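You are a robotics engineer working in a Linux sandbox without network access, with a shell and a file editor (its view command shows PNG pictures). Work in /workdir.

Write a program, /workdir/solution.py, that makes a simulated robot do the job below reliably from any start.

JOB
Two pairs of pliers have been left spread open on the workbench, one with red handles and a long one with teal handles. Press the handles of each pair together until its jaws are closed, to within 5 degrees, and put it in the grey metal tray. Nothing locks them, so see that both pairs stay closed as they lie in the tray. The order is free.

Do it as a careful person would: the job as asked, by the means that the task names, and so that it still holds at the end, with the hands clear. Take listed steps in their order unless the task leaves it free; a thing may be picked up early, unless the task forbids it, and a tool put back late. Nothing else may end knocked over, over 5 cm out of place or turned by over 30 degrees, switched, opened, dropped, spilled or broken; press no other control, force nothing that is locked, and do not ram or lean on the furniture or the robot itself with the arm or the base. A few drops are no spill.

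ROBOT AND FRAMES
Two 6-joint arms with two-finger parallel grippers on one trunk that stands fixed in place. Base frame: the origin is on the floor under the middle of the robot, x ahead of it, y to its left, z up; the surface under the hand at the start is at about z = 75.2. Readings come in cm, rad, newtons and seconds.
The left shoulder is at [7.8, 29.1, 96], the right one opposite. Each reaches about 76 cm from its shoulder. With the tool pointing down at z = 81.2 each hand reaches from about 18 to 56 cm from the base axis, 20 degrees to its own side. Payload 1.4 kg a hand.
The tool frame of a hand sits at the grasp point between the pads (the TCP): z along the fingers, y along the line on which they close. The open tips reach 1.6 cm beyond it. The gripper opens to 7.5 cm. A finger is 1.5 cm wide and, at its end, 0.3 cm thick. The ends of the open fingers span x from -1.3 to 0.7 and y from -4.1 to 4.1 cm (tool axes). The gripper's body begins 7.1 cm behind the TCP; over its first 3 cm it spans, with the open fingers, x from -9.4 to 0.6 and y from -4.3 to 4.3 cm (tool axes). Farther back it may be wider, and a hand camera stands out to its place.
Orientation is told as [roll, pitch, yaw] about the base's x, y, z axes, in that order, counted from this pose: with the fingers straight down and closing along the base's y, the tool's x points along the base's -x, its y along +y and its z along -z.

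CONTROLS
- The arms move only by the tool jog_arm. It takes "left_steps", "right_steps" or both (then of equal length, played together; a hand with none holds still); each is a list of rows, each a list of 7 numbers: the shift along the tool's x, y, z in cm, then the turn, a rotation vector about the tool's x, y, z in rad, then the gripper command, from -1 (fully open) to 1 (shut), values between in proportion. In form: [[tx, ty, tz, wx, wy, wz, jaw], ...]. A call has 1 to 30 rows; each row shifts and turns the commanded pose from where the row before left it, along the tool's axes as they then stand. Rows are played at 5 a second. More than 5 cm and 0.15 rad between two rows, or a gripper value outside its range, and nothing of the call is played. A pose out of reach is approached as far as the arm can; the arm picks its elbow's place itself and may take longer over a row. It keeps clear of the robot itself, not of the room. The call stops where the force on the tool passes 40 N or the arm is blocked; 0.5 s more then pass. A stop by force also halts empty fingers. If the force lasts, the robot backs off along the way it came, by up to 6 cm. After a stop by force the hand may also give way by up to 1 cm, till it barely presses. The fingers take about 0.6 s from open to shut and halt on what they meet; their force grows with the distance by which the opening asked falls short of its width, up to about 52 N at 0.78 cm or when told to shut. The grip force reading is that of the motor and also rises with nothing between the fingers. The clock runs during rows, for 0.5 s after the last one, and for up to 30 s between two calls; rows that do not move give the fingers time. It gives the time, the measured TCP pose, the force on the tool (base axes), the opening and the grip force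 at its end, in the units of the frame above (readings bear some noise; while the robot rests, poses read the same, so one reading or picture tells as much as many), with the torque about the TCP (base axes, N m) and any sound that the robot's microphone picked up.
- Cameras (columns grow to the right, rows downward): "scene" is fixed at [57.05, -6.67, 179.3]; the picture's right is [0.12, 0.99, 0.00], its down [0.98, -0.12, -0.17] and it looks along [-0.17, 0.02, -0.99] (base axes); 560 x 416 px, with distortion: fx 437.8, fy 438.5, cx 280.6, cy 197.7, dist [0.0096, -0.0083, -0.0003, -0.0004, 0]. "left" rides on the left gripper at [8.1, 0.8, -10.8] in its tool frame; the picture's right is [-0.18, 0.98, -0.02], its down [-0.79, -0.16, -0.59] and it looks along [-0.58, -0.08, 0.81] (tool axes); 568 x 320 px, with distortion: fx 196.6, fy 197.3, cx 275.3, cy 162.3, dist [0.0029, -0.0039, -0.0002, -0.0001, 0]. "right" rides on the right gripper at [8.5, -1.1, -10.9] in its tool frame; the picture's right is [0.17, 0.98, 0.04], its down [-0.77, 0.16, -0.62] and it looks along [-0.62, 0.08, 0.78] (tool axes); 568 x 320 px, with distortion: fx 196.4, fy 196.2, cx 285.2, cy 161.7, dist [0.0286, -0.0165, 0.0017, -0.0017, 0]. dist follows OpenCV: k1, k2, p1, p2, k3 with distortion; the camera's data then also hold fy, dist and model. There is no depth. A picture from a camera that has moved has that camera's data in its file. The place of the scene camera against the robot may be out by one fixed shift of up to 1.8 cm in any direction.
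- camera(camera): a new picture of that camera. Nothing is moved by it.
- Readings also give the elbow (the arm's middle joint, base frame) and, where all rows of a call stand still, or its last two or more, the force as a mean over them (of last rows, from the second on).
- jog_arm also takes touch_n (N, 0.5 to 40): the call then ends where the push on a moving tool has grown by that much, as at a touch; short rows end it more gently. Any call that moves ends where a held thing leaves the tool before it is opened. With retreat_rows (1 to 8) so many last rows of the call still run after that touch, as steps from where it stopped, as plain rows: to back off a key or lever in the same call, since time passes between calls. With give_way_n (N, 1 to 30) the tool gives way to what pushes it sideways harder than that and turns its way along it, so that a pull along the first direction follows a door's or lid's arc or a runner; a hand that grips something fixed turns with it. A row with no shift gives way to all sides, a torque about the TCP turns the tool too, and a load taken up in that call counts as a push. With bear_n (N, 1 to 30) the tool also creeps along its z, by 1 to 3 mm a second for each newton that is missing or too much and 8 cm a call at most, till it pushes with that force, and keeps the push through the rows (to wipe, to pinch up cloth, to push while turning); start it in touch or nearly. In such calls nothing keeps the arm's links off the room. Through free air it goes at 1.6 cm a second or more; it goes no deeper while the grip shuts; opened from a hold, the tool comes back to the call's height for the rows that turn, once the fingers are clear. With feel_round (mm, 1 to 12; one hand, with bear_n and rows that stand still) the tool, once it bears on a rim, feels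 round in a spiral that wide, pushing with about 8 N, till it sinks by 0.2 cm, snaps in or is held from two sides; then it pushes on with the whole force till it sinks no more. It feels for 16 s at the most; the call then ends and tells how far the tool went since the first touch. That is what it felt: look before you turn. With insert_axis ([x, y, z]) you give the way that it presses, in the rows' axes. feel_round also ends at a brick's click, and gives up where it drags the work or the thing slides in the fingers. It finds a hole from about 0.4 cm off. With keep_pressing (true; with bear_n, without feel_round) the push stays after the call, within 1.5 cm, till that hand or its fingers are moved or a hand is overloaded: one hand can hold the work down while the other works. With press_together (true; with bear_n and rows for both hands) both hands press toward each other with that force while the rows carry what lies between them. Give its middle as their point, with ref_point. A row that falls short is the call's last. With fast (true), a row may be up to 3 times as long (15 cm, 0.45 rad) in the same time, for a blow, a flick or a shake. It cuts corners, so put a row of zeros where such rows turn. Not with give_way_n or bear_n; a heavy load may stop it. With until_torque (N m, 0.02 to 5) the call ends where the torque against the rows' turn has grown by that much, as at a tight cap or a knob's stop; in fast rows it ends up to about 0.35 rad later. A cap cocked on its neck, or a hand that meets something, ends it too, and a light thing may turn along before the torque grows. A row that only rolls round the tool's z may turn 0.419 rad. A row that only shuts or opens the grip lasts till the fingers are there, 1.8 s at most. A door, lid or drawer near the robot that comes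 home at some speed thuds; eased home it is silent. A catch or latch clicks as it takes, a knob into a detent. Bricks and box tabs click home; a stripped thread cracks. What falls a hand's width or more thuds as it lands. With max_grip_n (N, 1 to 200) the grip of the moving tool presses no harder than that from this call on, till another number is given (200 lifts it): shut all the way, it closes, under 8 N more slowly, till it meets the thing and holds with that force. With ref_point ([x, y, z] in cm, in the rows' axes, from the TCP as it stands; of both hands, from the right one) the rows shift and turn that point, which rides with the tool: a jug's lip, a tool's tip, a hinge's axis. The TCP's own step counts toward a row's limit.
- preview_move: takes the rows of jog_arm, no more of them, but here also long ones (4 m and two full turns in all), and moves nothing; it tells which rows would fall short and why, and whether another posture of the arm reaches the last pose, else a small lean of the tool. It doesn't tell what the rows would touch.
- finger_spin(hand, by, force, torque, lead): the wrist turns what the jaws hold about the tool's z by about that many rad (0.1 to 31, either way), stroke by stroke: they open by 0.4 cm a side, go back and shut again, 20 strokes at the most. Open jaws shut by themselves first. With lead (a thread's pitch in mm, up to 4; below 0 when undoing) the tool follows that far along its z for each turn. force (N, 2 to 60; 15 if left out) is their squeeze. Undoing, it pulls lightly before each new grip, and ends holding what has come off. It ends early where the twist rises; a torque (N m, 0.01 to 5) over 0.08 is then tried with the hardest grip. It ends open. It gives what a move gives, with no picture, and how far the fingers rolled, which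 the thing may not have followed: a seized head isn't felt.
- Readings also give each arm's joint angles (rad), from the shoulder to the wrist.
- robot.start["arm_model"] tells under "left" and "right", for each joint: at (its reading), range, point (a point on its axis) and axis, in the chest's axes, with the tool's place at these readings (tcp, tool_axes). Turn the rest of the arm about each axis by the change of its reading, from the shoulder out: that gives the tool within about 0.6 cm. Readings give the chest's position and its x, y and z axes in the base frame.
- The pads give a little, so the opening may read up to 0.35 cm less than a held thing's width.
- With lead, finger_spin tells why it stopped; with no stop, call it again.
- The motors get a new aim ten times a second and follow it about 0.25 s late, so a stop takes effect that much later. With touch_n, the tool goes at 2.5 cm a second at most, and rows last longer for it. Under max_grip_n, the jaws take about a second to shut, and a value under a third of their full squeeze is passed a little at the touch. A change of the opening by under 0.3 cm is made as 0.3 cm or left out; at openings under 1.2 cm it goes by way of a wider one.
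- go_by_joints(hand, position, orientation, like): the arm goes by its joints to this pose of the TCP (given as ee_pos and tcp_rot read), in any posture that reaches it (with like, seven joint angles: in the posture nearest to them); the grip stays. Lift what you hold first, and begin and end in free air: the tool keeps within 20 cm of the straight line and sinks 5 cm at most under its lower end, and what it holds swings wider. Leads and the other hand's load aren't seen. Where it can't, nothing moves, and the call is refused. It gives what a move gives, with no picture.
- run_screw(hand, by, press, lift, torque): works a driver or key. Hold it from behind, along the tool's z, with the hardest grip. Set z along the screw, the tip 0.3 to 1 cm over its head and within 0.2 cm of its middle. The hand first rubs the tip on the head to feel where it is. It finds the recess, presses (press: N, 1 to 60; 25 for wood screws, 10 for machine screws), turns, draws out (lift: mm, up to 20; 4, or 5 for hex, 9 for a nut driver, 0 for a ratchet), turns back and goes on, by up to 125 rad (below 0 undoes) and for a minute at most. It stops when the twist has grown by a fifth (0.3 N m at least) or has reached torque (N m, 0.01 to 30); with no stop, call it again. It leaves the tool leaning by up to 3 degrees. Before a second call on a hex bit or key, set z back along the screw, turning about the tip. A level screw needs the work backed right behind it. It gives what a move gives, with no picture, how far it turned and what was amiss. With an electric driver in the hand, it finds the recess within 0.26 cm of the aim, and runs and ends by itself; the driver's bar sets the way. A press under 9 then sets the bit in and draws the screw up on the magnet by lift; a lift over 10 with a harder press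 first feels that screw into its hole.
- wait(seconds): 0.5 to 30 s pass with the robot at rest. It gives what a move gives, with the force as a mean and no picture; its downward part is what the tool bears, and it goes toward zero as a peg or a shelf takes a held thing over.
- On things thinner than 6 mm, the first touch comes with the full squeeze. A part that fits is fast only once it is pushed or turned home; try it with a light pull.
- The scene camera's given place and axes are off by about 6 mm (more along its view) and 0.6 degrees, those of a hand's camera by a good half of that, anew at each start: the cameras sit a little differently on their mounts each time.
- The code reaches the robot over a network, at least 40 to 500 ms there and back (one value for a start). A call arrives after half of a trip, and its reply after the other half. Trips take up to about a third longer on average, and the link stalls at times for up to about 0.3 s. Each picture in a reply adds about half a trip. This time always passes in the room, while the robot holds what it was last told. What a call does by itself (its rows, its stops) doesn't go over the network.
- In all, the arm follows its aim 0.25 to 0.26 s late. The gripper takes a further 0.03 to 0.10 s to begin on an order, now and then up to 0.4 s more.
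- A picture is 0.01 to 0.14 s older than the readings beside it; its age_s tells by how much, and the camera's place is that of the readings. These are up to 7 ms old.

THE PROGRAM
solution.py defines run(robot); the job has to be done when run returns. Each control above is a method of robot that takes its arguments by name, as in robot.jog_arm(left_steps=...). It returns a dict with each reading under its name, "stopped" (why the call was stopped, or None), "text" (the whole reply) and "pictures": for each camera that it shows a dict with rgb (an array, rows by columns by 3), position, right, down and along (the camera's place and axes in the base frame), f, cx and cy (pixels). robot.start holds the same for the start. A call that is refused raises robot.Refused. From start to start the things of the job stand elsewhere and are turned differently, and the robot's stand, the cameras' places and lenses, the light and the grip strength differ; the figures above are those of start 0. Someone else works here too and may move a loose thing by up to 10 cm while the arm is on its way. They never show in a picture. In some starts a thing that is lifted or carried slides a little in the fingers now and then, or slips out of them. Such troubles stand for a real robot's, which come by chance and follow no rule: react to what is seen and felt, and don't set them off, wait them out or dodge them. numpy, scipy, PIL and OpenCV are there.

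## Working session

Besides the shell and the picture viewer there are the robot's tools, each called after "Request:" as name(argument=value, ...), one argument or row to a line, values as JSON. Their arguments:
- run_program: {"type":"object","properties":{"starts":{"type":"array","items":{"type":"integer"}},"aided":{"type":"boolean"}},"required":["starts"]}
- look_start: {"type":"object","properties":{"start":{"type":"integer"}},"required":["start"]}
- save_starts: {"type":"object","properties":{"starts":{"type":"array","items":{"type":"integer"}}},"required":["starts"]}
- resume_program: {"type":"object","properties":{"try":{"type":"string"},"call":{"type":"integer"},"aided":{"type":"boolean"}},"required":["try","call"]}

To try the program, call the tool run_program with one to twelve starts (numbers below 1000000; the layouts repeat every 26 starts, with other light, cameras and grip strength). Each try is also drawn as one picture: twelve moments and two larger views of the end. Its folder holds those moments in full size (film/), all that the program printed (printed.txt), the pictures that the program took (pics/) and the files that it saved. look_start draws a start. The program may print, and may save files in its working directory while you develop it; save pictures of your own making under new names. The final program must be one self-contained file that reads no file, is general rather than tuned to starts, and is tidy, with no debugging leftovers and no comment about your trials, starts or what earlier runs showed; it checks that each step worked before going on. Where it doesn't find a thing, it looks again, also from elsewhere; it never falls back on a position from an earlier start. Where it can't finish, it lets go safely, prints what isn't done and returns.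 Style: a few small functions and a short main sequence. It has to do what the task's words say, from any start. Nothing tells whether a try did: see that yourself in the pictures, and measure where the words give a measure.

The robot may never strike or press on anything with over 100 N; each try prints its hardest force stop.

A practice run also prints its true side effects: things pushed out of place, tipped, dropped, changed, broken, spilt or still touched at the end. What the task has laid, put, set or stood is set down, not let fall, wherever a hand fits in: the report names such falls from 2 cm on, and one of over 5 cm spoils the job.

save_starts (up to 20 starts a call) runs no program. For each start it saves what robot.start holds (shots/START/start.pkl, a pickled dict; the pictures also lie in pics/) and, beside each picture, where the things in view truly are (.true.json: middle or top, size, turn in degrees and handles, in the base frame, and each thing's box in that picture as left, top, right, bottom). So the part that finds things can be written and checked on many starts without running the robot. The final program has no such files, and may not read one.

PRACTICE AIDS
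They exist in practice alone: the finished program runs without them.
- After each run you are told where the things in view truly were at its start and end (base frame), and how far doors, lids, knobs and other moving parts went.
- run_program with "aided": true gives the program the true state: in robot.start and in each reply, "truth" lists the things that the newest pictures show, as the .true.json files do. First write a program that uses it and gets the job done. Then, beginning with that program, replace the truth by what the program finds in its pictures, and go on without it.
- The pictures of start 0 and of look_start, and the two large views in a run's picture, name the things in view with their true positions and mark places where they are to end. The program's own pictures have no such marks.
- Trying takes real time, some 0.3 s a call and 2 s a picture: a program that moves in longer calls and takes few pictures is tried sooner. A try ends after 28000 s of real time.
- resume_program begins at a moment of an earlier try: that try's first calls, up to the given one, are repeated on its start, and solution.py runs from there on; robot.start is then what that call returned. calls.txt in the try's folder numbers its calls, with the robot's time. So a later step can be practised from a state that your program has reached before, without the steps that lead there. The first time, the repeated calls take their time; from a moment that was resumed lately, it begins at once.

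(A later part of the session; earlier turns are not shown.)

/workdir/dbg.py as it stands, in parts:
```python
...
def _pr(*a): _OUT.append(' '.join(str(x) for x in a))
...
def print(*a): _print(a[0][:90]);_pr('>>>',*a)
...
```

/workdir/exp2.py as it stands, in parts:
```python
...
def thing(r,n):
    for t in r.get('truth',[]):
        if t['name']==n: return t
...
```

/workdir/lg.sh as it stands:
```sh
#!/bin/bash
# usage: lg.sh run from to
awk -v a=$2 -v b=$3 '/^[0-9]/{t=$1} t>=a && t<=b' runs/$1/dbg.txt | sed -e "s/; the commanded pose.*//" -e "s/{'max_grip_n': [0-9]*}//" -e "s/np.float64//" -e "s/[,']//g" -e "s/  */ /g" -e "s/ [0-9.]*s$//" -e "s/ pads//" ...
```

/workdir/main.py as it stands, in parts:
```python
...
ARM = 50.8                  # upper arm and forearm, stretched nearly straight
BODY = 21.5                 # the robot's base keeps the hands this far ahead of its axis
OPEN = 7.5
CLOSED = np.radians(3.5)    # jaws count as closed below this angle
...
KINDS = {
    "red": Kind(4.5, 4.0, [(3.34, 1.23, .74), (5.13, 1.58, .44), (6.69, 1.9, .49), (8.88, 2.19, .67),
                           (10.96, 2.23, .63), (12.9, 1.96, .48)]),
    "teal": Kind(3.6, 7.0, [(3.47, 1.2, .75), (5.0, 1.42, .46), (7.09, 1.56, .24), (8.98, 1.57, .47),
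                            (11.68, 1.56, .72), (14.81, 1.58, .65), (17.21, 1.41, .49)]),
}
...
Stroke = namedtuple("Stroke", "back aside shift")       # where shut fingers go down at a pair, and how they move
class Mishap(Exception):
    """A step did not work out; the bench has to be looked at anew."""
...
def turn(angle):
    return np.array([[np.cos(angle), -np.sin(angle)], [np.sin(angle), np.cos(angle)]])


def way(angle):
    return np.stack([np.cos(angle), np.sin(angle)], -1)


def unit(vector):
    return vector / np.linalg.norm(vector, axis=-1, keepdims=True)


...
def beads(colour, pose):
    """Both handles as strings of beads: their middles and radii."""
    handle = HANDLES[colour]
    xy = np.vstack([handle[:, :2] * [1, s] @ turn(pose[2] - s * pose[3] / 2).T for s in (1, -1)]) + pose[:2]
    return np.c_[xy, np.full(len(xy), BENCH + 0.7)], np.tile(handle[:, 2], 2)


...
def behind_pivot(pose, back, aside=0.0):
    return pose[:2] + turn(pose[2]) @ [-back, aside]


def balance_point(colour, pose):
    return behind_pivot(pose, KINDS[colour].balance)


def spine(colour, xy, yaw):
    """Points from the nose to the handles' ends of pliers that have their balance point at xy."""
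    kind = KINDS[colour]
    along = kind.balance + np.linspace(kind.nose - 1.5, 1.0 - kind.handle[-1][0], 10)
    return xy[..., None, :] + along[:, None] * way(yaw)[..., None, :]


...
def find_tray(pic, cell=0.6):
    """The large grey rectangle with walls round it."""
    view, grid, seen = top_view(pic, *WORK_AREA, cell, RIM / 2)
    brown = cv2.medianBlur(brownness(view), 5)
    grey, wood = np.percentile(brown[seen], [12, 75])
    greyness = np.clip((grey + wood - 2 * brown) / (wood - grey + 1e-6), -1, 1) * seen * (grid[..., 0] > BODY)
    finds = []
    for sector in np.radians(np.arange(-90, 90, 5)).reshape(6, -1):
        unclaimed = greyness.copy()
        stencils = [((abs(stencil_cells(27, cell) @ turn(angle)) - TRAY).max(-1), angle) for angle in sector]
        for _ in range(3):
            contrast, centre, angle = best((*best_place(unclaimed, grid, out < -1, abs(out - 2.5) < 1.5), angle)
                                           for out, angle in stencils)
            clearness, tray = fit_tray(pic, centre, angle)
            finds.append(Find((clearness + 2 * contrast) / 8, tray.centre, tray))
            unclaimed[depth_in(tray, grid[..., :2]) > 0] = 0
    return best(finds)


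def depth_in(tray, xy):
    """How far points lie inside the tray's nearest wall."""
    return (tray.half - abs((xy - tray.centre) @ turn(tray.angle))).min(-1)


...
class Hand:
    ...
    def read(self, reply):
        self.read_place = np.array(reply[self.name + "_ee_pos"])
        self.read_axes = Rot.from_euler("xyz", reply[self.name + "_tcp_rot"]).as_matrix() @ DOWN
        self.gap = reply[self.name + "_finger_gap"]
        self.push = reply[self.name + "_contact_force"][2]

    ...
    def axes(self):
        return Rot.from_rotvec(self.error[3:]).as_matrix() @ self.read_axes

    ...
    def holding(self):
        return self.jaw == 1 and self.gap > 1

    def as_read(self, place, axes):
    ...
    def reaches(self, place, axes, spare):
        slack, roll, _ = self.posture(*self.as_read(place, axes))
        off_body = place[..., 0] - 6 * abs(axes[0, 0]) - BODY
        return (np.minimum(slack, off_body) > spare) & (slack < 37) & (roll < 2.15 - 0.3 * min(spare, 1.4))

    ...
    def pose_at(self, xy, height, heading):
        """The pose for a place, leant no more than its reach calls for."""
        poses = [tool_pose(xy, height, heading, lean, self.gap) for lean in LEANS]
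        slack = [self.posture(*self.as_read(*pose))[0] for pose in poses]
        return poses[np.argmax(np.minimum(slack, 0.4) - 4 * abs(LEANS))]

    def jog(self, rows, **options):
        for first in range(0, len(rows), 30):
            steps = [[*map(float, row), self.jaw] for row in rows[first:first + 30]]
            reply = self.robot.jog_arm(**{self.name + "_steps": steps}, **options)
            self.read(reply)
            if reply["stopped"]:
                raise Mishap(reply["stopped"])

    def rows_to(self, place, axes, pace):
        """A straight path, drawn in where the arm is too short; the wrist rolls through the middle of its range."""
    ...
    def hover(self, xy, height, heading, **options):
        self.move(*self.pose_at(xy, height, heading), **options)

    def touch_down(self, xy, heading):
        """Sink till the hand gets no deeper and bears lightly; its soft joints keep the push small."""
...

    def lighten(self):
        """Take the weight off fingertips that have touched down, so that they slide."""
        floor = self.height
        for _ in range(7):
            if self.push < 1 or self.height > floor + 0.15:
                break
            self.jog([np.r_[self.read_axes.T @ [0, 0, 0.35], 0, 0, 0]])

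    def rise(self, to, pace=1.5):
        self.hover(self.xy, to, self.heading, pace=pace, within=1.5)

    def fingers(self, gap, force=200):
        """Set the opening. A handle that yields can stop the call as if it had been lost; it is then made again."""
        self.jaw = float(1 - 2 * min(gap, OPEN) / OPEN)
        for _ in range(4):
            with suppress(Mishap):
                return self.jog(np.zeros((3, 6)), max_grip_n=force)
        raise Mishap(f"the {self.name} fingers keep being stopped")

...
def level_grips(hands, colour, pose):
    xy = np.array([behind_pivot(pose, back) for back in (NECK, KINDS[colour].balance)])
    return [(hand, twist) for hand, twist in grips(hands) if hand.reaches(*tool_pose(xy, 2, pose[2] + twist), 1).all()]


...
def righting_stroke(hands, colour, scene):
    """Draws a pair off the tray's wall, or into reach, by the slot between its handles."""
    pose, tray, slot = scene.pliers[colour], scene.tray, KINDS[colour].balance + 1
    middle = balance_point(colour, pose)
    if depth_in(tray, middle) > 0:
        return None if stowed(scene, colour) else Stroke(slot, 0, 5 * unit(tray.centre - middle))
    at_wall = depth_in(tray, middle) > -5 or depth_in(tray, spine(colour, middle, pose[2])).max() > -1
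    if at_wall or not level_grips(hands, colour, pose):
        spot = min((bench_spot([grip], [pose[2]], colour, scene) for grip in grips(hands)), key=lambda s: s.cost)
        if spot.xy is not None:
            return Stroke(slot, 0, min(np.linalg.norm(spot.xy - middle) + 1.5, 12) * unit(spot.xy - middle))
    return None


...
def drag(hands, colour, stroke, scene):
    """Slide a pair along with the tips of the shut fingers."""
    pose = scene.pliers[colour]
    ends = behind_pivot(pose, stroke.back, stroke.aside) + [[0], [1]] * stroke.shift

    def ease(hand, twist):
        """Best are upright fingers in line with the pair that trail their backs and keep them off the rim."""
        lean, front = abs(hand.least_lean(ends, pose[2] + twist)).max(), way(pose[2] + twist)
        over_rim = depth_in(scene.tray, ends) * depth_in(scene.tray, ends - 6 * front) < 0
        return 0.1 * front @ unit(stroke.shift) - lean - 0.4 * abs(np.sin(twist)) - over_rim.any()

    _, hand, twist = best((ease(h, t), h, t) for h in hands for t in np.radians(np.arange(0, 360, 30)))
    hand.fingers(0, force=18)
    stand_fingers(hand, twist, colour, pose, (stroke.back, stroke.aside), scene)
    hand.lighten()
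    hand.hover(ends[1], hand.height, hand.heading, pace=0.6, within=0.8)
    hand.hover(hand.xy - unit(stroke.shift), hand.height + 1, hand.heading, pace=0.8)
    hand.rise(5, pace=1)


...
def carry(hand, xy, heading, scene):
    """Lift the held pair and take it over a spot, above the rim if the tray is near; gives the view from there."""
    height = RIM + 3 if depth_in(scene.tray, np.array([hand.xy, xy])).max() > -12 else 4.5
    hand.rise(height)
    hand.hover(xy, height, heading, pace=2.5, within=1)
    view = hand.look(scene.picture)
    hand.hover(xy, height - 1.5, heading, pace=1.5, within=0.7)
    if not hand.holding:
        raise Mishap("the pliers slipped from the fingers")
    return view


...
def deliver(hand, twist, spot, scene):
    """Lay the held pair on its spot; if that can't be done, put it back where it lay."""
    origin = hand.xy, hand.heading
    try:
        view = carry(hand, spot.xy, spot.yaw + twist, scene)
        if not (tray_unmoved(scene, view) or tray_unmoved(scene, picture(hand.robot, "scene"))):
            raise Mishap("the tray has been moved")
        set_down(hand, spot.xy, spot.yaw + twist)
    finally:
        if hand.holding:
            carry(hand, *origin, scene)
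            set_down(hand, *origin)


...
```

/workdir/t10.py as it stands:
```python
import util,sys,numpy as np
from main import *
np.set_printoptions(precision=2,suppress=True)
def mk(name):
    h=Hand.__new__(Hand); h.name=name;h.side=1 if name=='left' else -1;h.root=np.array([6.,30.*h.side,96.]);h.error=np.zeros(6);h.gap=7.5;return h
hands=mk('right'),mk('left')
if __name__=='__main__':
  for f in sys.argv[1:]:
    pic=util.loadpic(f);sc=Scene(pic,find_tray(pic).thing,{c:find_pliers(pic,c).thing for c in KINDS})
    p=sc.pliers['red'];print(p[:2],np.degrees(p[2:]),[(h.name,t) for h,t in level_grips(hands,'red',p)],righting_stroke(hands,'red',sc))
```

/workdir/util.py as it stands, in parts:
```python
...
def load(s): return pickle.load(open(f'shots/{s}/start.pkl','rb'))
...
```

Request:
run_program(
  starts=[7],
  aided=true,
)

```text
start 7: the program ran to its end; ended at 41 s after 31 calls; force stops 0; side effects: none; picture: runs/025_start7/film.png
truly, at the start (base frame, cm): 
truly, at the end (base frame, cm): combination pliers handle middle [41.9, 15.5, 74.8], turned to 32.0 degrees (shut 0.0, open 32.0); combination pliers middle [37.6, 15.5, 74.8], turned 71.0 degrees; copper scrap tray top [65.3, -5.0, 74.3], turned 96.0 degrees; long pliers handle middle [38.4, -10.7, 74.8], turned to 32.0 degrees (shut 0.0, open 32.0); long pliers middle [33.9, -12.7, 74.8], turned 89.0 degrees; tied copper hank middle [24.0, -38.1, 75.2], turned 59.0 degrees; long screwdriver middle [48.4, -29.9, 75.0], turned 87.0 degrees; copper scrap tray middle [65.3, -5.0, 76.9], turned 96.0 degrees; scrap scale tare button middle [54.8, -41.7, 76.0], slid to -0.0 (shut 0.0, open 0.2); scrap scale middle [63.8, -37.1, 75.0], turned -95.0 degrees
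truly, parts that move: combination pliers handle turns from 0 (shut) to 32 (open) degrees: 32 at the start, 32 to 32 on the way, 32 at the end; long pliers handle turns from 0 (shut) to 32 (open) degrees: 32 at the start, 32 to 32 on the way, 32 at the end; scrap scale tare button slides from 0 (shut) to 2 (open) mm: -0 at the start, -0 to -0 on the way, -0 at the end
```

```bash
cd /workdir && cut -c1-260 runs/025_start7/dbg.txt
```

```text
8 -135 mine 26.0: right hand would fall short: row 12, 13, 14, 15, 16, 17, 18, 19 (row 12: the arm would meet the robot's body; short by 0.6 cm and 0.0 rad; no clear posture reaches the last pose from here)
8 -90 mine 22.0: right hand would fall short: row 11, 12, 13, 14, 15, 16, 17, 18, 19 (row 11: the arm would meet the robot's body; short by 0.9 cm and 0.0 rad; no clear posture reaches the last pose from here)
8 -45 mine 26.0: right hand would fall short: row 7, 8, 9, 10, 11, 12, 13, 14, 15, 16, 17, 18, 19 (row 7: the arm would meet the robot's body; short by 1.2 cm and 0.0 rad; no clear posture reaches the last pose from here)
8 0 mine 28.0: right hand would fall short: row 1, 2, 8, 9, 10, 11, 12, 13, 14, 15, 16, 17, 18, 19 (row 1: joint 6 at its end (1 is at the shoulder); short by 5.6 cm and 0.052 rad; no clear posture reaches the last pose from here)
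8 45 mine None: right hand would fall short: row 1, 2, 3, 4, 5, 6, 7, 8, 9, 10, 11, 12, 13, 14, 15, 16, 17, 18, 19 (row 1: joint 6 at its end (1 is at the shoulder); short by 8.8 cm and 0.855 rad; no clear posture reaches the last pose from here)
8 90 mine None: right hand would fall short: row 1, 2, 3, 4, 5, 6, 7, 8, 9, 10, 11, 12, 13, 14, 15, 16, 17, 18, 19 (row 1: joint 6 at its end (1 is at the shoulder); short by 8.8 cm and 0.367 rad; no clear posture reaches the last pose from here)
8 135 mine 26.0: right hand would fall short: row 13, 14, 15, 16, 17, 18, 19 (row 13: the arm would meet the robot's body; short by 1.2 cm and 0.0 rad; no clear posture reaches the last pose from here)
-12 -135 mine 26.0: right hand would fall short: row 12, 13, 14, 15, 16, 17, 18, 19 (row 12: the arm would meet the robot's body; short by 0.5 cm and 0.0 rad; no clear posture reaches the last pose from here)
-12 -90 mine 22.0: right hand would fall short: row 11, 12, 13, 14, 15, 16, 17, 18, 19 (row 11: the arm would meet the robot's body; short by 0.9 cm and 0.0 rad; no clear posture reaches the last pose from here)
-12 -45 mine 26.0: right hand would fall short: row 7, 8, 9, 10, 11, 12, 13, 14, 15, 16, 17, 18, 19 (row 7: the arm would meet the robot's body; short by 1.2 cm and 0.0 rad; no clear posture reaches the last pose from here)
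-12 0 mine None: right hand would fall short: row 1, 2, 3, 4, 5, 6, 7, 8, 9, 10, 11, 12, 13, 14, 15, 16, 17, 18, 19 (row 1: joint 6 at its end (1 is at the shoulder); short by 8.6 cm and 0.384 rad; no clear posture reaches the last pose from here)
-12 45 mine None: right hand would fall short: row 1, 2, 3, 4, 5, 6, 7, 8, 9, 10, 11, 12, 13, 14, 15, 16, 17, 18, 19 (row 1: joint 6 at its end (1 is at the shoulder); short by 8.8 cm and 0.75 rad; no clear posture reaches the last pose from here)
-12 90 mine 28.0: right hand would fall short: row 3, 4, 5, 6, 7, 8, 9, 10, 11, 12, 13, 14, 15, 16, 17, 18, 19 (row 3: joint 6 at its end (1 is at the shoulder); short by 1.1 cm and 0.017 rad; no clear posture reaches the last pose from here)
-12 135 mine 26.0: right hand would fall short: row 12, 13, 14, 15, 16, 17, 18, 19 (row 12: the arm would meet the robot's body; short by 0.4 cm and 0.0 rad; no clear posture reaches the last pose from here)
```

```bash
cd /workdir && python3 - <<'EOF'
s=open('main.py').read()
def rep(a,b):
    global s
    assert s.count(a)==1,a
    s=s.replace(a,b)
rep('''BODY = 21.5                 # the robot's base keeps the hands this far ahead of its axis
''','''BODY = 17.0                 # the robot's base keeps the grippers this far ahead of its axis
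GRIPPER = np.array([(x, y, -7.1) for x in (-9.4, 0.6) for y in (-6, 6)])    # its body's corners, in the tool's axes
''')
rep('''place[..., 0] - 6 * abs(axes[0, 0]) - BODY''','''place[..., 0] + min(*GRIPPER @ axes[0], -1) - BODY''')
rep('''(grid[..., 0] > BODY)''','''(grid[..., 0] > BODY + 4.5)''')
rep('''        return self.jaw == 1 and self.gap > 1
''','''        """Whether anything is between the shut fingers, be it only one handle."""
        return self.jaw == 1 and self.gap > 0.25

    @property
    def holding_pair(self):
        return self.holding and 3.0 < self.gap < 5.5
''')
rep('''    if not hand.holding:
''','''    if not hand.holding_pair:
''')
rep('''        if hand.holding:
            carry''','''        if hand.holding_pair:
            carry''')
rep('''            return Stroke(slot, 0, min(np.linalg.norm(spot.xy - middle) + 1.5, 12) * unit(spot.xy - middle))
''','''            ahead, aside = (spot.xy - middle) @ turn(pose[2])
            length = min(np.hypot(ahead, aside), 10) + 2 + slot * np.tan(pose[3] / 2)
            return Stroke(slot, 0, length * way(pose[2] + np.arctan2(aside, max(ahead, 0))))
''')
rep('''or into reach, by the slot between its handles."""''','''or into reach, sideways or forward by the slot between its handles."""''')
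open('main.py','w').write(s)
EOF
awk 'length>120' main.py
cat > t11.py <<'EOF'
import pickle,numpy as np
from main import *
from t10 import hands
C=pickle.load(open('cache3.pkl','rb'));rng=np.random.default_rng(0);n=Counter();ex=[]
for s,(f,t,pl) in C.items():
  for c in KINDS:
    for _ in range(60):
        p=pl[c].thing.copy();m=balance_point(c,p)+rng.uniform(4,10)*way(rng.uniform(0,7));p[2]+=rng.uniform(-.6,.6);p[:2]=m+KINDS[c].balance*way(p[2])
        pts=np.vstack([beads(c,p)[0][:,:2],behind_pivot(p,-KINDS[c].nose)])
        if depth_in(t.thing,pts).max()>-1 or pts[:,0].min()<15: continue
        wall=depth_in(t.thing,m)>-5 or depth_in(t.thing,spine(c,m,p[2])).max()>-1
        g=level_grips(hands,c,p)
        k='wall' if wall else 'ok' if g else 'near' if m[0]<30 else 'far'
        n[c,k]+=1
        if k in('near','far'): ex.append((k,c,s,*m.round(1),round(np.degrees(p[2]))))
print(n);print([tuple(map(str,e)) for e in ex[::max(1,len(ex)//14)]])
EOF
python3 t11.py
```

```text
Counter({('red', 'ok'): 2039, ('teal', 'ok'): 1842, ('red', 'far'): 30, ('teal', 'near'): 28, ('red', 'wall'): 19, ('red', 'near'): 5, ('teal', 'far'): 3})
[('far', 'red', '31', '53.0', '17.3', '115'), ('far', 'red', '10', '53.4', '6.8', '113'), ('far', 'red', '10', '49.6', '6.8', '127'), ('far', 'red', '10', '53.3', '4.0', '130'), ('far', 'red', '10', '52.7', '7.9', '122'), ('far', 'teal', '18', '49.1', '-11.9', '75'), ('near', 'red', '9', '23.9', '13.8', '93'), ('far', 'red', '36', '53.7', '9.1', '74'), ('far', 'red', '36', '47.7', '-0.1', '94'), ('near', 'teal', '37', '23.7', '-7.0', '83'), ('near', 'teal', '38', '22.4', '-11.7', '124'), ('near', 'teal', '47', '23.5', '-23.8', '74'), ('near', 'teal', '1041', '24.9', '-10.5', '114'), ('near', 'teal', '1', '24.2', '-14.1', '112'), ('near', 'teal',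 '16', '23.3', '-14.5', '120'), ('near', 'red', '42', '23.0', '10.2', '134'), ('near', 'teal', '42', '23.7', '-12.9', '127')]
```

```bash
cd /workdir && cat > har2.py <<'EOF'


# ---- practice harness: shove the pairs to awkward places, and catch one handle
_adv=advance;_todo=list(SHOVES);_sd=set_down;_S={}
def advance(hands,colour,scene,made):
    _S['c']=colour;_S['sc']=scene
    if not _todo: return _adv(hands,colour,scene,made)
    c,back,x=_todo.pop(0);p=scene.pliers[c];a=behind_pivot(p,back)
    while x>30 and depth_in(scene.tray,np.array([x,a[1]]))>-4.5: x-=.5
    _pr('>>> SHOVE',c,x);drag(hands,c,Stroke(back,0,np.array([x-a[0],0])),scene)
def set_down(hand,xy,heading):
    _sd(hand,xy,heading)
    if _S['c']==CATCH and not _S.get('d') and depth_in(_S['sc'].tray,xy)>0:
        _S['d']=1;hand.fingers(2.2);t=xy-1.5*np.sign(way(heading+np.pi/2)[0])*way(heading+np.pi/2)
        hand.hover(t,2.5,heading,pace=1,within=.3);hand.touch_down(t,heading);hand.fingers(0);raise Mishap('staged catch %.2f'%hand.gap)
EOF
cat main.py dbg.py > solution.py; sed "s/SHOVES/[('red',3.8,20.5),('teal',7,20.5)]/; s/CATCH/'teal'/" har2.py >> solution.py; python3 -c "import solution"
```

```text
(no output)
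```

Request:
run_program(
  starts=[1063,1053,1047],
  aided=true,
)

```text
start 1063: the program ran to its end; ended at 369 s after 185 calls; force stops 0; side effects: none; picture: runs/026_start1063/film.png
truly, at the start (base frame, cm): combination pliers handle middle [39.8, 9.6, 76.2], turned to 32.0 degrees (shut 0.0, open 32.0); combination pliers middle [35.7, 8.4, 76.2], turned 88.0 degrees; copper scrap tray top [61.9, -12.4, 75.8], turned 84.0 degrees; long pliers handle middle [36.2, -16.5, 76.2], turned to 32.0 degrees (shut 0.0, open 32.0); long pliers middle [31.9, -18.9, 76.2], turned 93.0 degrees; steel hammer middle [49.5, 34.6, 77.1], turned 81.0 degrees; copper scrap tray middle [61.9, -12.4, 78.3], turned 84.0 degrees; tied copper hank middle [17.5, -43.8, 76.6], turned 51.0 degrees; bent washer middle [55.4, 26.4, 75.8], turned 84.0 degrees; bent washer's raised half middle [55.2, 25.0, 75.8], turned to 0.0 degrees (shut 0.0, open 30.0); long screwdriver middle [41.1, -41.8, 76.5], turned 90.0 degrees
truly, at the end (base frame, cm): combination pliers handle middle [63.5, -14.6, 76.5], turned to -0.0 degrees (shut 0.0, open 32.0); combination pliers middle [61.7, -14.8, 76.5], turned 92.0 degrees; copper scrap tray top [61.9, -12.4, 75.8], turned 84.0 degrees; long pliers handle middle [56.0, -11.7, 76.5], turned to 0.1 degrees (shut 0.0, open 32.0); long pliers middle [54.8, -12.5, 76.5], turned 95.0 degrees; tied copper hank middle [17.5, -43.8, 76.6], turned 51.0 degrees; long screwdriver middle [41.1, -41.8, 76.5], turned 90.0 degrees; steel hammer middle [49.5, 34.6, 77.1], turned 81.0 degrees
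truly, parts that move: combination pliers handle turns from 0 (shut) to 32 (open) degrees: 32 at the start, 0 to 32 on the way, -0 at the end; long pliers handle turns from 0 (shut) to 32 (open) degrees: 32 at the start, 0 to 32 on the way, 0.1 at the end; bent washer's raised half turns from 0 (shut) to 30 (open) degrees: 0 at the start, 0 to 0 on the way, 0 at the end; scrap scale tare button slides from 0 (shut) to 2 (open) mm: -0 at the start, -0 to -0 on the way, -0 at the end
Looking again: the right hand did not get to its place.
Looking again: staged catch 0.65.
Both pairs of pliers lie closed in the tray.

start 1053: the program ran to its end; ended at 408 s after 203 calls; force stops 0; side effects: none; picture: runs/026_start1053/film.png
truly, at the start (base frame, cm): 
truly, at the end (base frame, cm): 
truly, parts that move: combination pliers handle turns from 0 (shut) to 32 (open) degrees: 0 at the start, 0 to 0 on the way, 0 at the end; long pliers handle turns from 0 (shut) to 32 (open) degrees: 32 at the start, -0 to 32 on the way, 1.1 at the end; bent washer's raised half turns from 0 (shut) to 30 (open) degrees: 0 at the start, 0 to 0 on the way, 0 at the end; scrap scale tare button slides from 0 (shut) to 2 (open) mm: -0 at the start, -0 to -0 on the way, -0 at the end
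Looking again: staged catch 0.64.
Both pairs of pliers lie closed in the tray.

start 1047: the program ran to its end; ended at 413 s after 192 calls; force stops 0; side effects: none; picture: runs/026_start1047/film.png
truly, at the start (base frame, cm): 
truly, at the end (base frame, cm): combination pliers handle middle [68.1, -0.1, 75.1], turned to -0.0 degrees (shut 0.0, open 32.0); combination pliers middle [66.4, -0.1, 75.1], turned 87.0 degrees; copper scrap tray top [65.3, -5.0, 74.3], turned 96.0 degrees; long pliers handle middle [61.1, -8.0, 75.1], turned to 0.6 degrees (shut 0.0, open 32.0); long pliers middle [60.0, -8.9, 75.1], turned 98.0 degrees; tied copper hank middle [24.0, -38.1, 75.2], turned 59.0 degrees; long screwdriver middle [48.4, -29.9, 75.0], turned 87.0 degrees; scrap scale tare button middle [54.8, -41.7, 76.0], slid to -0.0 (shut 0.0, open 0.2)
truly, parts that move: combination pliers handle turns from 0 (shut) to 32 (open) degrees: 32 at the start, -0 to 32 on the way, -0 at the end; long pliers handle turns from 0 (shut) to 32 (open) degrees: 32 at the start, -0 to 32 on the way, 0.6 at the end; scrap scale tare button slides from 0 (shut) to 2 (open) mm: -0 at the start, -0 to -0 on the way, -0 at the end
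Looking again: the left hand did not get to its place.
Looking again: staged catch 0.63.
Both pairs of pliers lie closed in the tray.
```

```bash
cd /workdir && for s in 1063 1053 1047; do echo == $s; ./lg.sh 026_start$s 0 999 | grep "find_pliers\|Stroke\|>>>\| plan" | awk '/find_pliers/{a[n++%2]=$0;next}{if($0!~/Looking/)print a[0] a[1]; print}' | sed 's/find_pliers//g; s/[()]//g; s/\.\([0-9]\)[0-9]*/.\1/g' | cut -c1-110; done; ./lg.sh 026_start1063 0 999 | grep -v "pose_error\|PIC\| fit" | grep -B4 "did not get"; ./lg.sh 026_start1047 0 999 | grep -v "pose_error\|PIC\| fit" | grep -B4 "did not get"
```

```text
== 1063
  [ 37.3 12.7 104.7 32.1] 0.9  [ 32.9 -12.2 109.6 32.2] 0.9
>>> SHOVE red 20.5
  [21.6 12.9 99.3 32.1] 0.9  [ 32.9 -12.2 109.6 32.3] 0.9
>>> SHOVE teal 20.5
  [21.6 12.9 99.3 32.1] 0.9  [ 21.0 -12.0 108.0 32.1] 0.9
 Ring_stroke Strokeback=5.0 aside=0 shift=[7.5 1.2]
  [ 24.1 13.9 119.4 32.1 ] 0.9  [ 21.0 -12.0 107.9 32.2] 0.9
 plan red L 0 3.2 [29. 9.] 140
  [ 25.6 11.3 143.2 -0.5] 0.9  [ 21.0 -12.0 108.1 32.2] 0.9
 plan red R 0 12.4 [ 62.9 -14.2] 94
  [ 63.5 -10.4 93.2 -0.2] 0.9  [ 21.0 -12.0 108.0 32.1] 0.9
 Ring_stroke Strokeback=8.0 aside=0 shift=[6.7 2.2 ]
>>> Looking again: the R hand did not get to its place.
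  [ 63.5 -10.4 93.2 -0.2] 0.9  [ 30.8 -9.4 123.8 31.9] 0.9
 plan teal R 0 3.9 [ 56.0 -12.5] 94
>>> Looking again: staged catch 0.6.
  [ 63.5 -10.4 93.2 -0.2] 0.9  [55.6 -5.7 96.2 0.3] 0.8
>>> Both pairs of pliers lie closed in the tray.
== 1053
  [ 34.5 16.2 108.3 32.1] 0.8  [ 32.1 -8.6 125.5 32.1] 0.9
>>> SHOVE red 20.5
  [ 32.1 -8.6 125.5 32.1] 0.9  [22.8 17.5 73.3 31.7] 0.8
>>> SHOVE teal 20.5
  [22.8 17.5 73.2 31.8 ] 0.8  [ 19.7 -8.3 117.8 32.1] 0.9
 Ring_stroke Strokeback=5.0 aside=0 shift=[7.9 3.7]
  [ 19.7 -8.3 117.7 32.0] 0.9  [29.2 20.2 76.6 32.4] 0.8
 plan red L 0 2.1 [27.5 9. ] 80
  [28.0 12.9 82.7 -0.6 ] 0.7  [ 19.7 -8.3 117.7 32.0] 0.8
 plan red R 3 34.8 [ 66.1 -13.5 ] 108
  [ 65.7 -9.6 108.1 -0.1] 0.9  [ 19.7 -8.3 117.7 32.1] 0.8
 Ring_stroke Strokeback=8.0 aside=0 shift=[6.4 3.3]
  [ 65.7 -9.6 108.2 -0.1] 0.9  [ 23.1 -6.2 119.3 32.0] 0.9
 plan teal R 0 9.4 [ 58.7 -11.4] 98
>>> Looking again: staged catch 0.6.
  [ 65.7 -9.6 108.2 -0.2] 0.9  [57.6 -4.4 99.5 1.3] 0.9
>>> Both pairs of pliers lie closed in the tray.
== 1047
  [ 34.2 -4.2 104.9 32.0] 0.9  [39.6 21.2 86.7 31.8] 0.7
>>> SHOVE red 20.5
>>> Looking again: the L hand did not get to its place.
  [ 30.1 -20.5 174. 24. ] 0.0  [ 34.2 -4.2 104.8 32.0] 0.9
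>>> SHOVE teal 20.5
  [23.3 -3.8 86.4 31.8] 0.9  [ 17.6 -33.3 86.2 8.3] 0.4
 plan red L 3 60.7 [66.5 2.5 ] 86
  [23.3 -3.9 86.4 31.9] 0.9  [67.3 6.0 87.2 -0.5] 0.9
 Ring_stroke Strokeback=8.0 aside=0 shift=[ 7.8 -0.1]
  [27.6 -4.2 90.2 32.1] 0.9  [67.3 6.0 87.2 -0.4] 0.9
 plan teal R 3 19.6 [59.5 -7.2] 96
>>> Looking again: staged catch 0.6.
  [59.2 -0.3 98.5 0.9] 0.8  [67.3 6.0 87.2 -0.5 ] 0.9
>>> Both pairs of pliers lie closed in the tray.
267.6 R 12 [ 23.83 -19.57] h 0.60 [-70.7 -13. -0.1] gap 0.0 0.1 F [-10.2 -2.1 7.7] 
270.7 R 11 [ 26.56 -18.78] h 0.65 [-71.1 -7.7 -0.4] gap 0.0 0.0 F [-11.0 -3.2 8.8] 
272.9 R 7 [ 39.53 -14.66] h 3.26 [-74.1 19.7 0.6] gap 0.0 0.1 F [-1.8 -1.2 0.3] 
277.1 R 16 [ 32.84 -16.83] h 1.50 [-73.2 5.3 -0.1] gap 0.0 0.0 F [3.2 0.9 2.6] 
>>> Looking again: the R hand did not get to its place.
51.0 L 32 [29.12 16.52] h 0.35 [-4. -1. -6.4] gap 0.0 0.0 F [5.7 -0.8 2.1] ["left hand out of reach approached as far as the arm can: row 1 (row 1: the arm would meet the
51.9 L 15 [29.12 16.52] h 0.35 [-4. -1. -6.4] gap 0.0 0.0 F [6.1 0.0 1.7] ["left hand out of reach approached as far as the arm can: row 1 (row 1: the arm would meet the 
52.8 L 15 [29.11 16.52] h 0.35 [-4. -1. -6.4] gap 0.0 0.0 F [6.4 -0.4 2.1] ["left hand out of reach approached as far as the arm can: row 1 (row 1: the arm would meet the
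53.7 L 15 [29.11 16.52] h 0.35 [-4. -1. -6.4] gap 0.0 0.1 F [5.4 -0.7 1.7] ["left hand out of reach approached as far as the arm can: row 1 (row 1: the arm would meet the
>>> Looking again: the L hand did not get to its place.
```

```bash
cd /workdir && ./lg.sh 026_start1063 255 266 | grep -v "pose_error\|PIC\| fit"; python3 - <<'EOF'
s=open('main.py').read()
def rep(a,b):
    global s
    assert s.count(a)==1,a
    s=s.replace(a,b)
i=s.index('    def lighten(self):');j=s.index('    def rise(self')
s=s[:i]+'''    def slide(self, xy):
        """Draw fingertips that have touched down along, taking the weight off them wherever they would stick."""
        floor = self.height
        rows = self.rows_to(*self.pose_at(xy, floor, self.heading), pace=0.6)
        for first in range(0, len(rows), 3):
            for _ in range(7):
                if self.push < (1.5 if self.height < floor + 0.15 else 4.5):
                    break
                self.jog([np.r_[self.read_axes.T @ [0, 0, 0.35], 0, 0, 0]])
            self.jog(rows[first:first + 3])

'''+s[j:]
rep('''    hand.lighten()
    hand.hover(ends[1], hand.height, hand.heading, pace=0.6, within=0.8)
    hand.hover(hand.xy - unit(stroke.shift), hand.height + 1, hand.heading, pace=0.8)
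''','''    hand.slide(ends[1] + unit(stroke.shift))
    hand.hover(hand.xy - 1.5 * unit(stroke.shift), hand.height + 1, hand.heading, pace=0.8)
''')
open('main.py','w').write(s)
EOF
cat main.py dbg.py > solution.py; sed "s/SHOVES/[('red',3.8,54),('teal',7,20.5)]/; s/CATCH/'red'/" har2.py >> solution.py; python3 -c "import solution"
```

```text
257.1 R 5 [ 23.55 -19.53] h 2.86 [-72.2 -0.2 0.1] gap 0.0 0.1 F [-2.5 -3.3 0.9] 
259.3 R 2 [ 23.48 -19.54] h 2.18 [-72.4 -0.1 0. ] gap 0.0 0.2 F [-0.5 0.1 2.3] 
261.2 R 5 [ 23.51 -19.56] h 0.63 [-71.9 -0. 0.4] gap 0.0 0.5 F [-3.7 -2.6 23.1] 
262.3 R 1 [ 23.53 -19.58] h 0.67 [-72.1 -0.1 0.5] gap 0.0 0.3 F [-1.6 -0.5 15.2] 
263.4 R 1 [ 23.5 -19.55] h 0.70 [-72. -0. 0.5] gap 0.0 0.1 F [0.0 -1.9 10.0] 
264.4 R 1 [ 23.57 -19.6 ] h 0.72 [-72.2 -0. 0.5] gap 0.0 0.1 F [4.1 3.2 -1.9] 
```

Request:
run_program(
  starts=[1063,1053,36],
  aided=true,
)

```text
start 1063: the program ran to its end; ended at 378 s after 202 calls; force stops 0; side effects: none; picture: runs/027_start1063/film.png
truly, at the start (base frame, cm): combination pliers handle middle [39.8, 9.6, 76.2], turned to 32.0 degrees (shut 0.0, open 32.0); combination pliers middle [35.7, 8.4, 76.2], turned 88.0 degrees; copper scrap tray top [61.9, -12.4, 75.8], turned 84.0 degrees; long pliers handle middle [36.2, -16.5, 76.2], turned to 32.0 degrees (shut 0.0, open 32.0); long pliers middle [31.9, -18.9, 76.2], turned 93.0 degrees; steel hammer middle [49.5, 34.6, 77.1], turned 81.0 degrees; copper scrap tray middle [61.9, -12.4, 78.3], turned 84.0 degrees; tied copper hank middle [17.5, -43.8, 76.6], turned 51.0 degrees; bent washer middle [55.4, 26.4, 75.8], turned 84.0 degrees; bent washer's raised half middle [55.2, 25.0, 75.8], turned to 0.0 degrees (shut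 0.0, open 30.0); long screwdriver middle [41.1, -41.8, 76.5], turned 90.0 degrees
truly, at the end (base frame, cm): combination pliers handle middle [60.2, -2.8, 76.5], turned to 2.7 degrees (shut 0.0, open 32.0); combination pliers middle [59.5, -4.7, 76.5], turned 153.0 degrees; copper scrap tray top [61.9, -12.4, 75.8], turned 84.0 degrees; long pliers handle middle [59.0, -14.6, 76.5], turned to 0.0 degrees (shut 0.0, open 32.0); long pliers middle [58.4, -15.8, 76.5], turned 124.0 degrees; tied copper hank middle [17.5, -43.8, 76.6], turned 51.0 degrees; long screwdriver middle [41.1, -41.8, 76.5], turned 90.0 degrees; steel hammer middle [49.5, 34.6, 77.1], turned 81.0 degrees
truly, parts that move: combination pliers handle turns from 0 (shut) to 32 (open) degrees: 32 at the start, 0 to 32 on the way, 2.7 at the end; long pliers handle turns from 0 (shut) to 32 (open) degrees: 32 at the start, -0 to 32 on the way, 0 at the end; bent washer's raised half turns from 0 (shut) to 30 (open) degrees: 0 at the start, 0 to 0 on the way, 0 at the end; scrap scale tare button slides from 0 (shut) to 2 (open) mm: -0 at the start, -0 to -0 on the way, -0 at the end
Looking again: the teal pliers are no longer where they were.
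Looking again: staged catch 1.36.
Both pairs of pliers lie closed in the tray.

start 1053: the program ran to its end; ended at 470 s after 239 calls; force stops 1, the hardest at 40 N; side effects: drift on the floor; scrap tray was pushed out of place; drift was pushed out of place; picture: runs/027_start1053/film.png
truly, at the start (base frame, cm): 
truly, at the end (base frame, cm): 
truly, parts that move: combination pliers handle turns from 0 (shut) to 32 (open) degrees: 0 at the start, 0 to 1 on the way, 0.6 at the end; long pliers handle turns from 0 (shut) to 32 (open) degrees: 32 at the start, -0 to 32 on the way, -0 at the end; bent washer's raised half turns from 0 (shut) to 30 (open) degrees: 0 at the start, 0 to 0 on the way, 0 at the end; scrap scale tare button slides from 0 (shut) to 2 (open) mm: -0 at the start, -0 to -0 on the way, -0 at the end
Looking again: staged catch 1.35.
Looking again: stopped in row 2 (right hand): the force on the tool passed its limit at 40
Looking again: neither hand can bring the teal pliers to the tray.
Looking again: neither hand can bring the teal pliers to the tray.
Looking again: neither hand can bring the teal pliers to the tray.
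Looking again: neither hand can bring the teal pliers to the tray.
Looking again: neither hand can bring the teal pliers to the tray.
Looking again: neither hand can bring the teal pliers to the tray.
Looking again: neither hand can bring the teal pliers to the tray.
Looking again: neither hand can bring the teal pliers to the tray.
Looking again: neither hand can bring the teal pliers to the tray.
Not done: the teal pliers do not lie closed in the tray.

start 36: the program ran to its end; ended at 285 s after 175 calls; force stops 0; side effects: none; picture: runs/027_start36/film.png
truly, at the start (base frame, cm): combination pliers handle middle [47.9, 6.4, 75.2], turned to 32.0 degrees (shut 0.0, open 32.0); combination pliers middle [43.7, 5.7, 75.2], turned 81.0 degrees; copper scrap tray top [70.3, -19.9, 74.7], turned 85.0 degrees; long pliers handle middle [42.9, -19.2, 75.2], turned to 32.0 degrees (shut 0.0, open 32.0); long pliers middle [38.7, -21.9, 75.2], turned 98.0 degrees; tied copper hank middle [34.0, -49.2, 75.5], turned 97.0 degrees; steel hammer middle [54.4, 31.5, 75.9], turned 29.0 degrees; bearing housing middle [60.2, 59.0, 78.3], turned 51.0 degrees; long screwdriver middle [48.5, -43.8, 75.5], turned 90.0 degrees; copper scrap tray middle [70.3, -19.9, 77.3], turned 85.0 degrees
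truly, at the end (base frame, cm): combination pliers handle middle [72.8, -24.1, 75.5], turned to 0.2 degrees (shut 0.0, open 32.0); combination pliers middle [71.1, -24.6, 75.5], turned 100.0 degrees; copper scrap tray top [70.3, -19.9, 74.7], turned 85.0 degrees; long pliers handle middle [65.0, -21.9, 75.5], turned to -0.0 degrees (shut 0.0, open 32.0); long pliers middle [63.8, -22.7, 75.5], turned 95.0 degrees; tied copper hank middle [34.0, -49.2, 75.5], turned 97.0 degrees; long screwdriver middle [48.5, -43.8, 75.5], turned 90.0 degrees
truly, parts that move: combination pliers handle turns from 0 (shut) to 32 (open) degrees: 32 at the start, -0 to 32 on the way, 0.2 at the end; long pliers handle turns from 0 (shut) to 32 (open) degrees: 32 at the start, -0 to 32 on the way, -0 at the end; bent washer's raised half turns from 0 (shut) to 30 (open) degrees: 0 at the start, 0 to 0 on the way, 0 at the end; scrap scale tare button slides from 0 (shut) to 2 (open) mm: -0 at the start, -0 to -0 on the way, -0 at the end
Looking again: the red pliers are no longer where they were.
Looking again: staged catch 1.22.
Both pairs of pliers lie closed in the tray.
```

```bash
cd /workdir && ./lg.sh 027_start1053 0 999 | grep -v "pose_error\|PIC\| fit" | awk '/staged catch/{p=1} p{print} /neither/{exit}' | sed 's/\.\([0-9]\)[0-9]*/.\1/g; s/gap //' | cut -c1-130 | head -70
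```

```text
>>> Looking again: staged catch 1.3.
244.4 R 2 [ 65.3 -12.8] h 0.2 [107.6 -20.6 0.3] 1.3 58.9 F [-11.6 -4.4 6.0] 
245.8 R 3 [ 65.2 -12.9] h -0.0 [107.7 -20.3 0.5] 1.7 0.7 F [-6.3 -2.8 5.7] 
247.5 R 3 [ 65.5 -12.7] h 0.0 [107.8 -21.1 0.4] 2.8 0.1 F [-6.9 -2.0 5.1] 
249.7 R 7 [ 63.6 -13.3] h 0.6 [107.7 -17.3 -0. ] 2.8 0.5 F [5.7 1.8 -1.3] 
251.7 R 6 [ 65. -12.7] h 4.7 [107.4 -22.6 -0.7] 2.8 0.0 F [-9.3 -3.3 -1.8] 
253.3 R 4 [ 65.0 -12.7] h 12.9 [107.3 -26.6 -0.3] 2.8 0.1 F [12.3 4.5 0.4] 
257.8 R 18 [ 18.0 -49.9] h 23.3 [-0.4 -0.3 -0.6] 7.5 0.1 F [-1.8 3.8 -4.2] 
 tray_unmoved True
 find_pliers (([ 64.5 -8.9 115.2 0.4]) 0.9)
 find_pliers (([ 16.9 -11.4 150.5 32.3]) 0.9)
 Ring_stroke Stroke(back=8.0 aside=0 shift=([3.7 6.5]))
267.3 R 3 [ 18.1 -49.9] h 23.4 [-0. 0.1 -0.7] 0.0 0.0 F [0.0 0.5 -0.9] 
270.4 R 10 [ 23.8 -15.5] h 8.0 [-29.4 0.2 0.4] 0.0 0.1 F [-3.6 -4.3 0.2] 
272.8 R 4 [ 24.5 -15.2] h 3.2 [-29.4 0.6 -0.5] 0.0 0.1 F [0.6 0.1 2.6] 
274.9 R 2 [ 24. -15.5] h 2.1 [-29.6 -0.2 -0.2] 0.0 0.1 F [-0.9 -0.2 2.0] 
276.7 R 5 [ 24.0 -15.4] h 0.1 [-29.2 -0.1 0. ] 0.0 0.1 F [-2.6 -2.5 10.9] 
277.9 R 2 [ 24.0 -15.4] h 0.0 [-29.1 -0.2 0.5] 0.0 0.0 F [-2.3 -3.5 18.8] 
279.0 R 1 [ 24.0 -15.4] h 0.1 [-29.1 -0.2 0.5] 0.0 0.0 F [-0.4 -2.4 14.0] 
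280.0 R 1 [ 24.0 -15.4] h 0.1 [-29.1 -0.2 0.5] 0.0 0.1 F [0.8 -1.6 10.7] 
281.0 R 1 [ 24.0 -15.4] h 0.1 [-29.1 -0.2 0.5] 0.0 0.1 F [2.1 -2.1 6.4] 
282.0 R 1 [ 24.0 -15.4] h 0.1 [-29.1 -0.2 0.5] 0.0 0.0 F [3.0 0.8 0.6] 
283.4 R 3 [ 24.1 -15.0] h 0.1 [-29.2 -2.3 0.3] 0.0 0.2 F [-2.4 -5.4 4.7] 
284.5 R 1 [ 24.4 -14.7] h 0.3 [-29.4 -1.6 -0. ] 0.0 0.0 F [1.4 -1.8 -1.3] 
285.9 R 3 [ 25.6 -12.9 ] h 0.4 [-29.4 -0.4 -0.7] 0.0 0.0 F [-1.7 -2.6 0.7] 
287.3 R 3 [ 25.7 -11.9 ] h 0.4 [-29. -1.9 0. ] 0.0 0.0 F [-2.7 -3.4 1.2] 
288.7 R 3 [ 26.6 -10.4] h 0.4 [-28.9 -1.7 0. ] 0.0 0.1 F [-3.5 -3.2 1.0] 
290.1 R 3 [27.4 -8.8] h 0.4 [-29. -1.9 -0. ] 0.0 0.1 F [-2.5 -3.6 0.6] 
291.6 R 3 [27.2 -9.5 ] h 1.0 [-29.2 0.7 -0.4] 0.0 0.1 F [0.7 1.7 -1.5] 
293.2 R 4 [27.0 -9.7 ] h 4.7 [-29.2 0.2 0. ] 0.0 0.1 F [0.8 -0.3 -2.4] 
294.8 R 4 [27.0 -9.7] h 12.9 [-29.2 0.2 0. ] 0.0 0.1 F [0.1 0.1 -1.9] 
297.8 R 11 [ 18.3 -49.8] h 23.1 [-0.1 0.5 -0.3] 7.4 0.1 F [1.2 -0.2 0.1] 
 tray_unmoved True
 find_pliers (([ 64.4 -8.9 115.3 0.4 ]) 0.9)
 find_pliers (([ 18.6 -8.1 156.2 32.0]) 0.9)
 plan (teal R 0 20.3 ([ 59.1 -14.4]) 108)
306.3 R 11 [21.5 -9.6] h 8.0 [-23.5 0.2 0.1] 7.4 0.0 F [-2.6 -4.7 -0.4] 
308.8 R 4 [22.1 -9.1] h 3.0 [-24.1 0.4 -0.3] 7.4 0.0 F [-1.6 0.5 3.4] 
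310.7 R 1 [21.9 -9.5] h 2.1 [-24.1 -0.3 -0.1] 7.4 0.0 F [-0.7 0.8 1.8] 
312.5 R 5 [21.9 -9.6] h 0.0 [-24.5 0. 0.1] 7.4 0.1 F [-1.1 -2.6 8.4] 
313.7 R 2 [21.8 -9.6] h 0.0 [-24.3 0. 0.1] 7.4 0.1 F [-1.6 -3.0 15.6] 
318.7 R 3 [21.8 -9.5] h 0.0 [-24. 0. 0.8] 3.8 16.1 F [-0.8 -2.8 13.5] 
322.0 R 3 [ 21.1 -11.1] h 0.2 [-24.4 -3.8 1.1] 7.4 0.0 F [1.2 -3.2 6.1] 
323.4 R 3 [ 21.9 -10.2] h 1.4 [-24.4 2.7 -1. ] 7.4 0.1 F [2.8 0.2 -1.0] 
324.6 R 2 [ 20.9 -11.2] h 3.3 [-24.4 -0. 0.3] 7.4 0.0 F [-1.6 -2.6 -1.6] 
326.3 R 4 [ 25.4 -11.1] h 3.0 [-27.2 1.1 -0.3] 7.4 0.2 F [-2.2 -1.1 0.8] 
328.4 R 2 [ 25.0 -11.0] h 2.4 [-27.7 0.3 0.1] 7.4 0.0 F [1.2 -0.4 1.5] 
329.5 R 1 [ 24.3 -11.2] h 2.0 [-27.6 -0.5 0.4] 7.4 0.0 F [-2.2 -3.0 1.6] 
330.5 R 1 [ 24.3 -11.2] h 2.0 [-28. -0.4 0.3] 7.4 0.0 F [-3.1 -2.2 0.2] 
331.5 R 1 [ 24.6 -11.0] h 2.1 [-27.6 0.1 -0. ] 7.4 0.2 F [-1.6 -0.4 0.3] 
333.3 R 5 [ 25.0 -10.7] h 0.1 [-27.6 1. -0.4] 7.4 0.0 F [-0.5 -2.0 5.3] 
334.6 R 2 [ 25.0 -10.7] h 0.1 [-27.6 0.9 -0.4] 7.4 0.0 F [1.5 -0.3 10.8] 
339.4 R 3 [ 24.7 -11.1 ] h 0.1 [-27.3 0. -0.1] 3.6 16.8 F [-0.2 -1.6 9.0] 
341.6 R 3 [ 24.9 -11.1] h 0.1 [-27.5 -0.1 -0.1] 3.5 56.0 F [-1.0 -3.4 9.5] 
343.7 R 6 [ 24.5 -12.0] h 5.7 [-27.9 -2.4 -1.2] 3.5 56.7 F [-0.2 0.5 -11.1] 
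344.9 R 2 [ 25.4 -11.1] h 9.0 [-27.5 0.3 -1.3] 3.5 56.9 F [3.2 1.6 -7.1] 
348.5 R 14 [ 54.3 -13.6] h 7.7 [-69.8 2.6 4.1] 3.5 56.3 F [-15.3 -2.6 -2.1] 
350.0 R 3 [ 58.4 -13.9] h 7.6 [-71.8 10.1 1.3] 3.5 56.9 F [3.4 1.4 -1.3] 
351.1 R 1 [ 58.3 -14.0] h 7.6 [-72. 10.4 1.1] 3.5 57.0 F [13.4 4.9 -0.9] 
352.1 R 1 [ 58.5 -14.5] h 7.6 [-72.3 10.7 -0.3] 3.5 56.4 F [-4.3 1.7 -4.7] 
353.9 R 1 [ 60.4 -15.4] h 8.3 [-73.3 12.9 -1.9] 3.5 56.2 F [-13.5 -1.6 -3.6] 
355.1 R 2 [ 60.5 -15.2] h 8.4 [-73.6 12.7 -1.5] 3.5 56.3 F [-15.8 -3.1 -1.4] 
356.5 R 2 [ 60.2 -14.4] h 6.8 [-73.6 11.4 0. ] 3.5 56.4 F [-16.5 -3.0 -3.5] 
357.5 R 1 [ 60.2 -14.2] h 6.5 [-73.4 11.9 -0.1] 3.5 56.6 F [12.1 1.4 -0.2] 
 tray_unmoved False
 tray_unmoved False
359.2 R 2 [ 60.1 -14.4] h 7.5 [-73.4 13.4 -0.4] 3.5 55.7 F [16.9 3.5 -3.7] 
363.1 R 15 [ 26.1 -10.6] h 7.9 [-27.8 2.2 -2.8] 3.5 56.5 F [4.4 1.9 -4.2] 
364.1 R 1 [ 24.9 -11.2] h 8.2 [-27.6 -0.1 -0.9] 3.5 56.5 F [-1.4 -0.1 -6.0] 
366.1 R 2 [ 25.2 -11.0] h 7.4 [-27.4 0.7 -0.7] 3.5 56.5 F [-3.8 -3.4 -4.6] 
```

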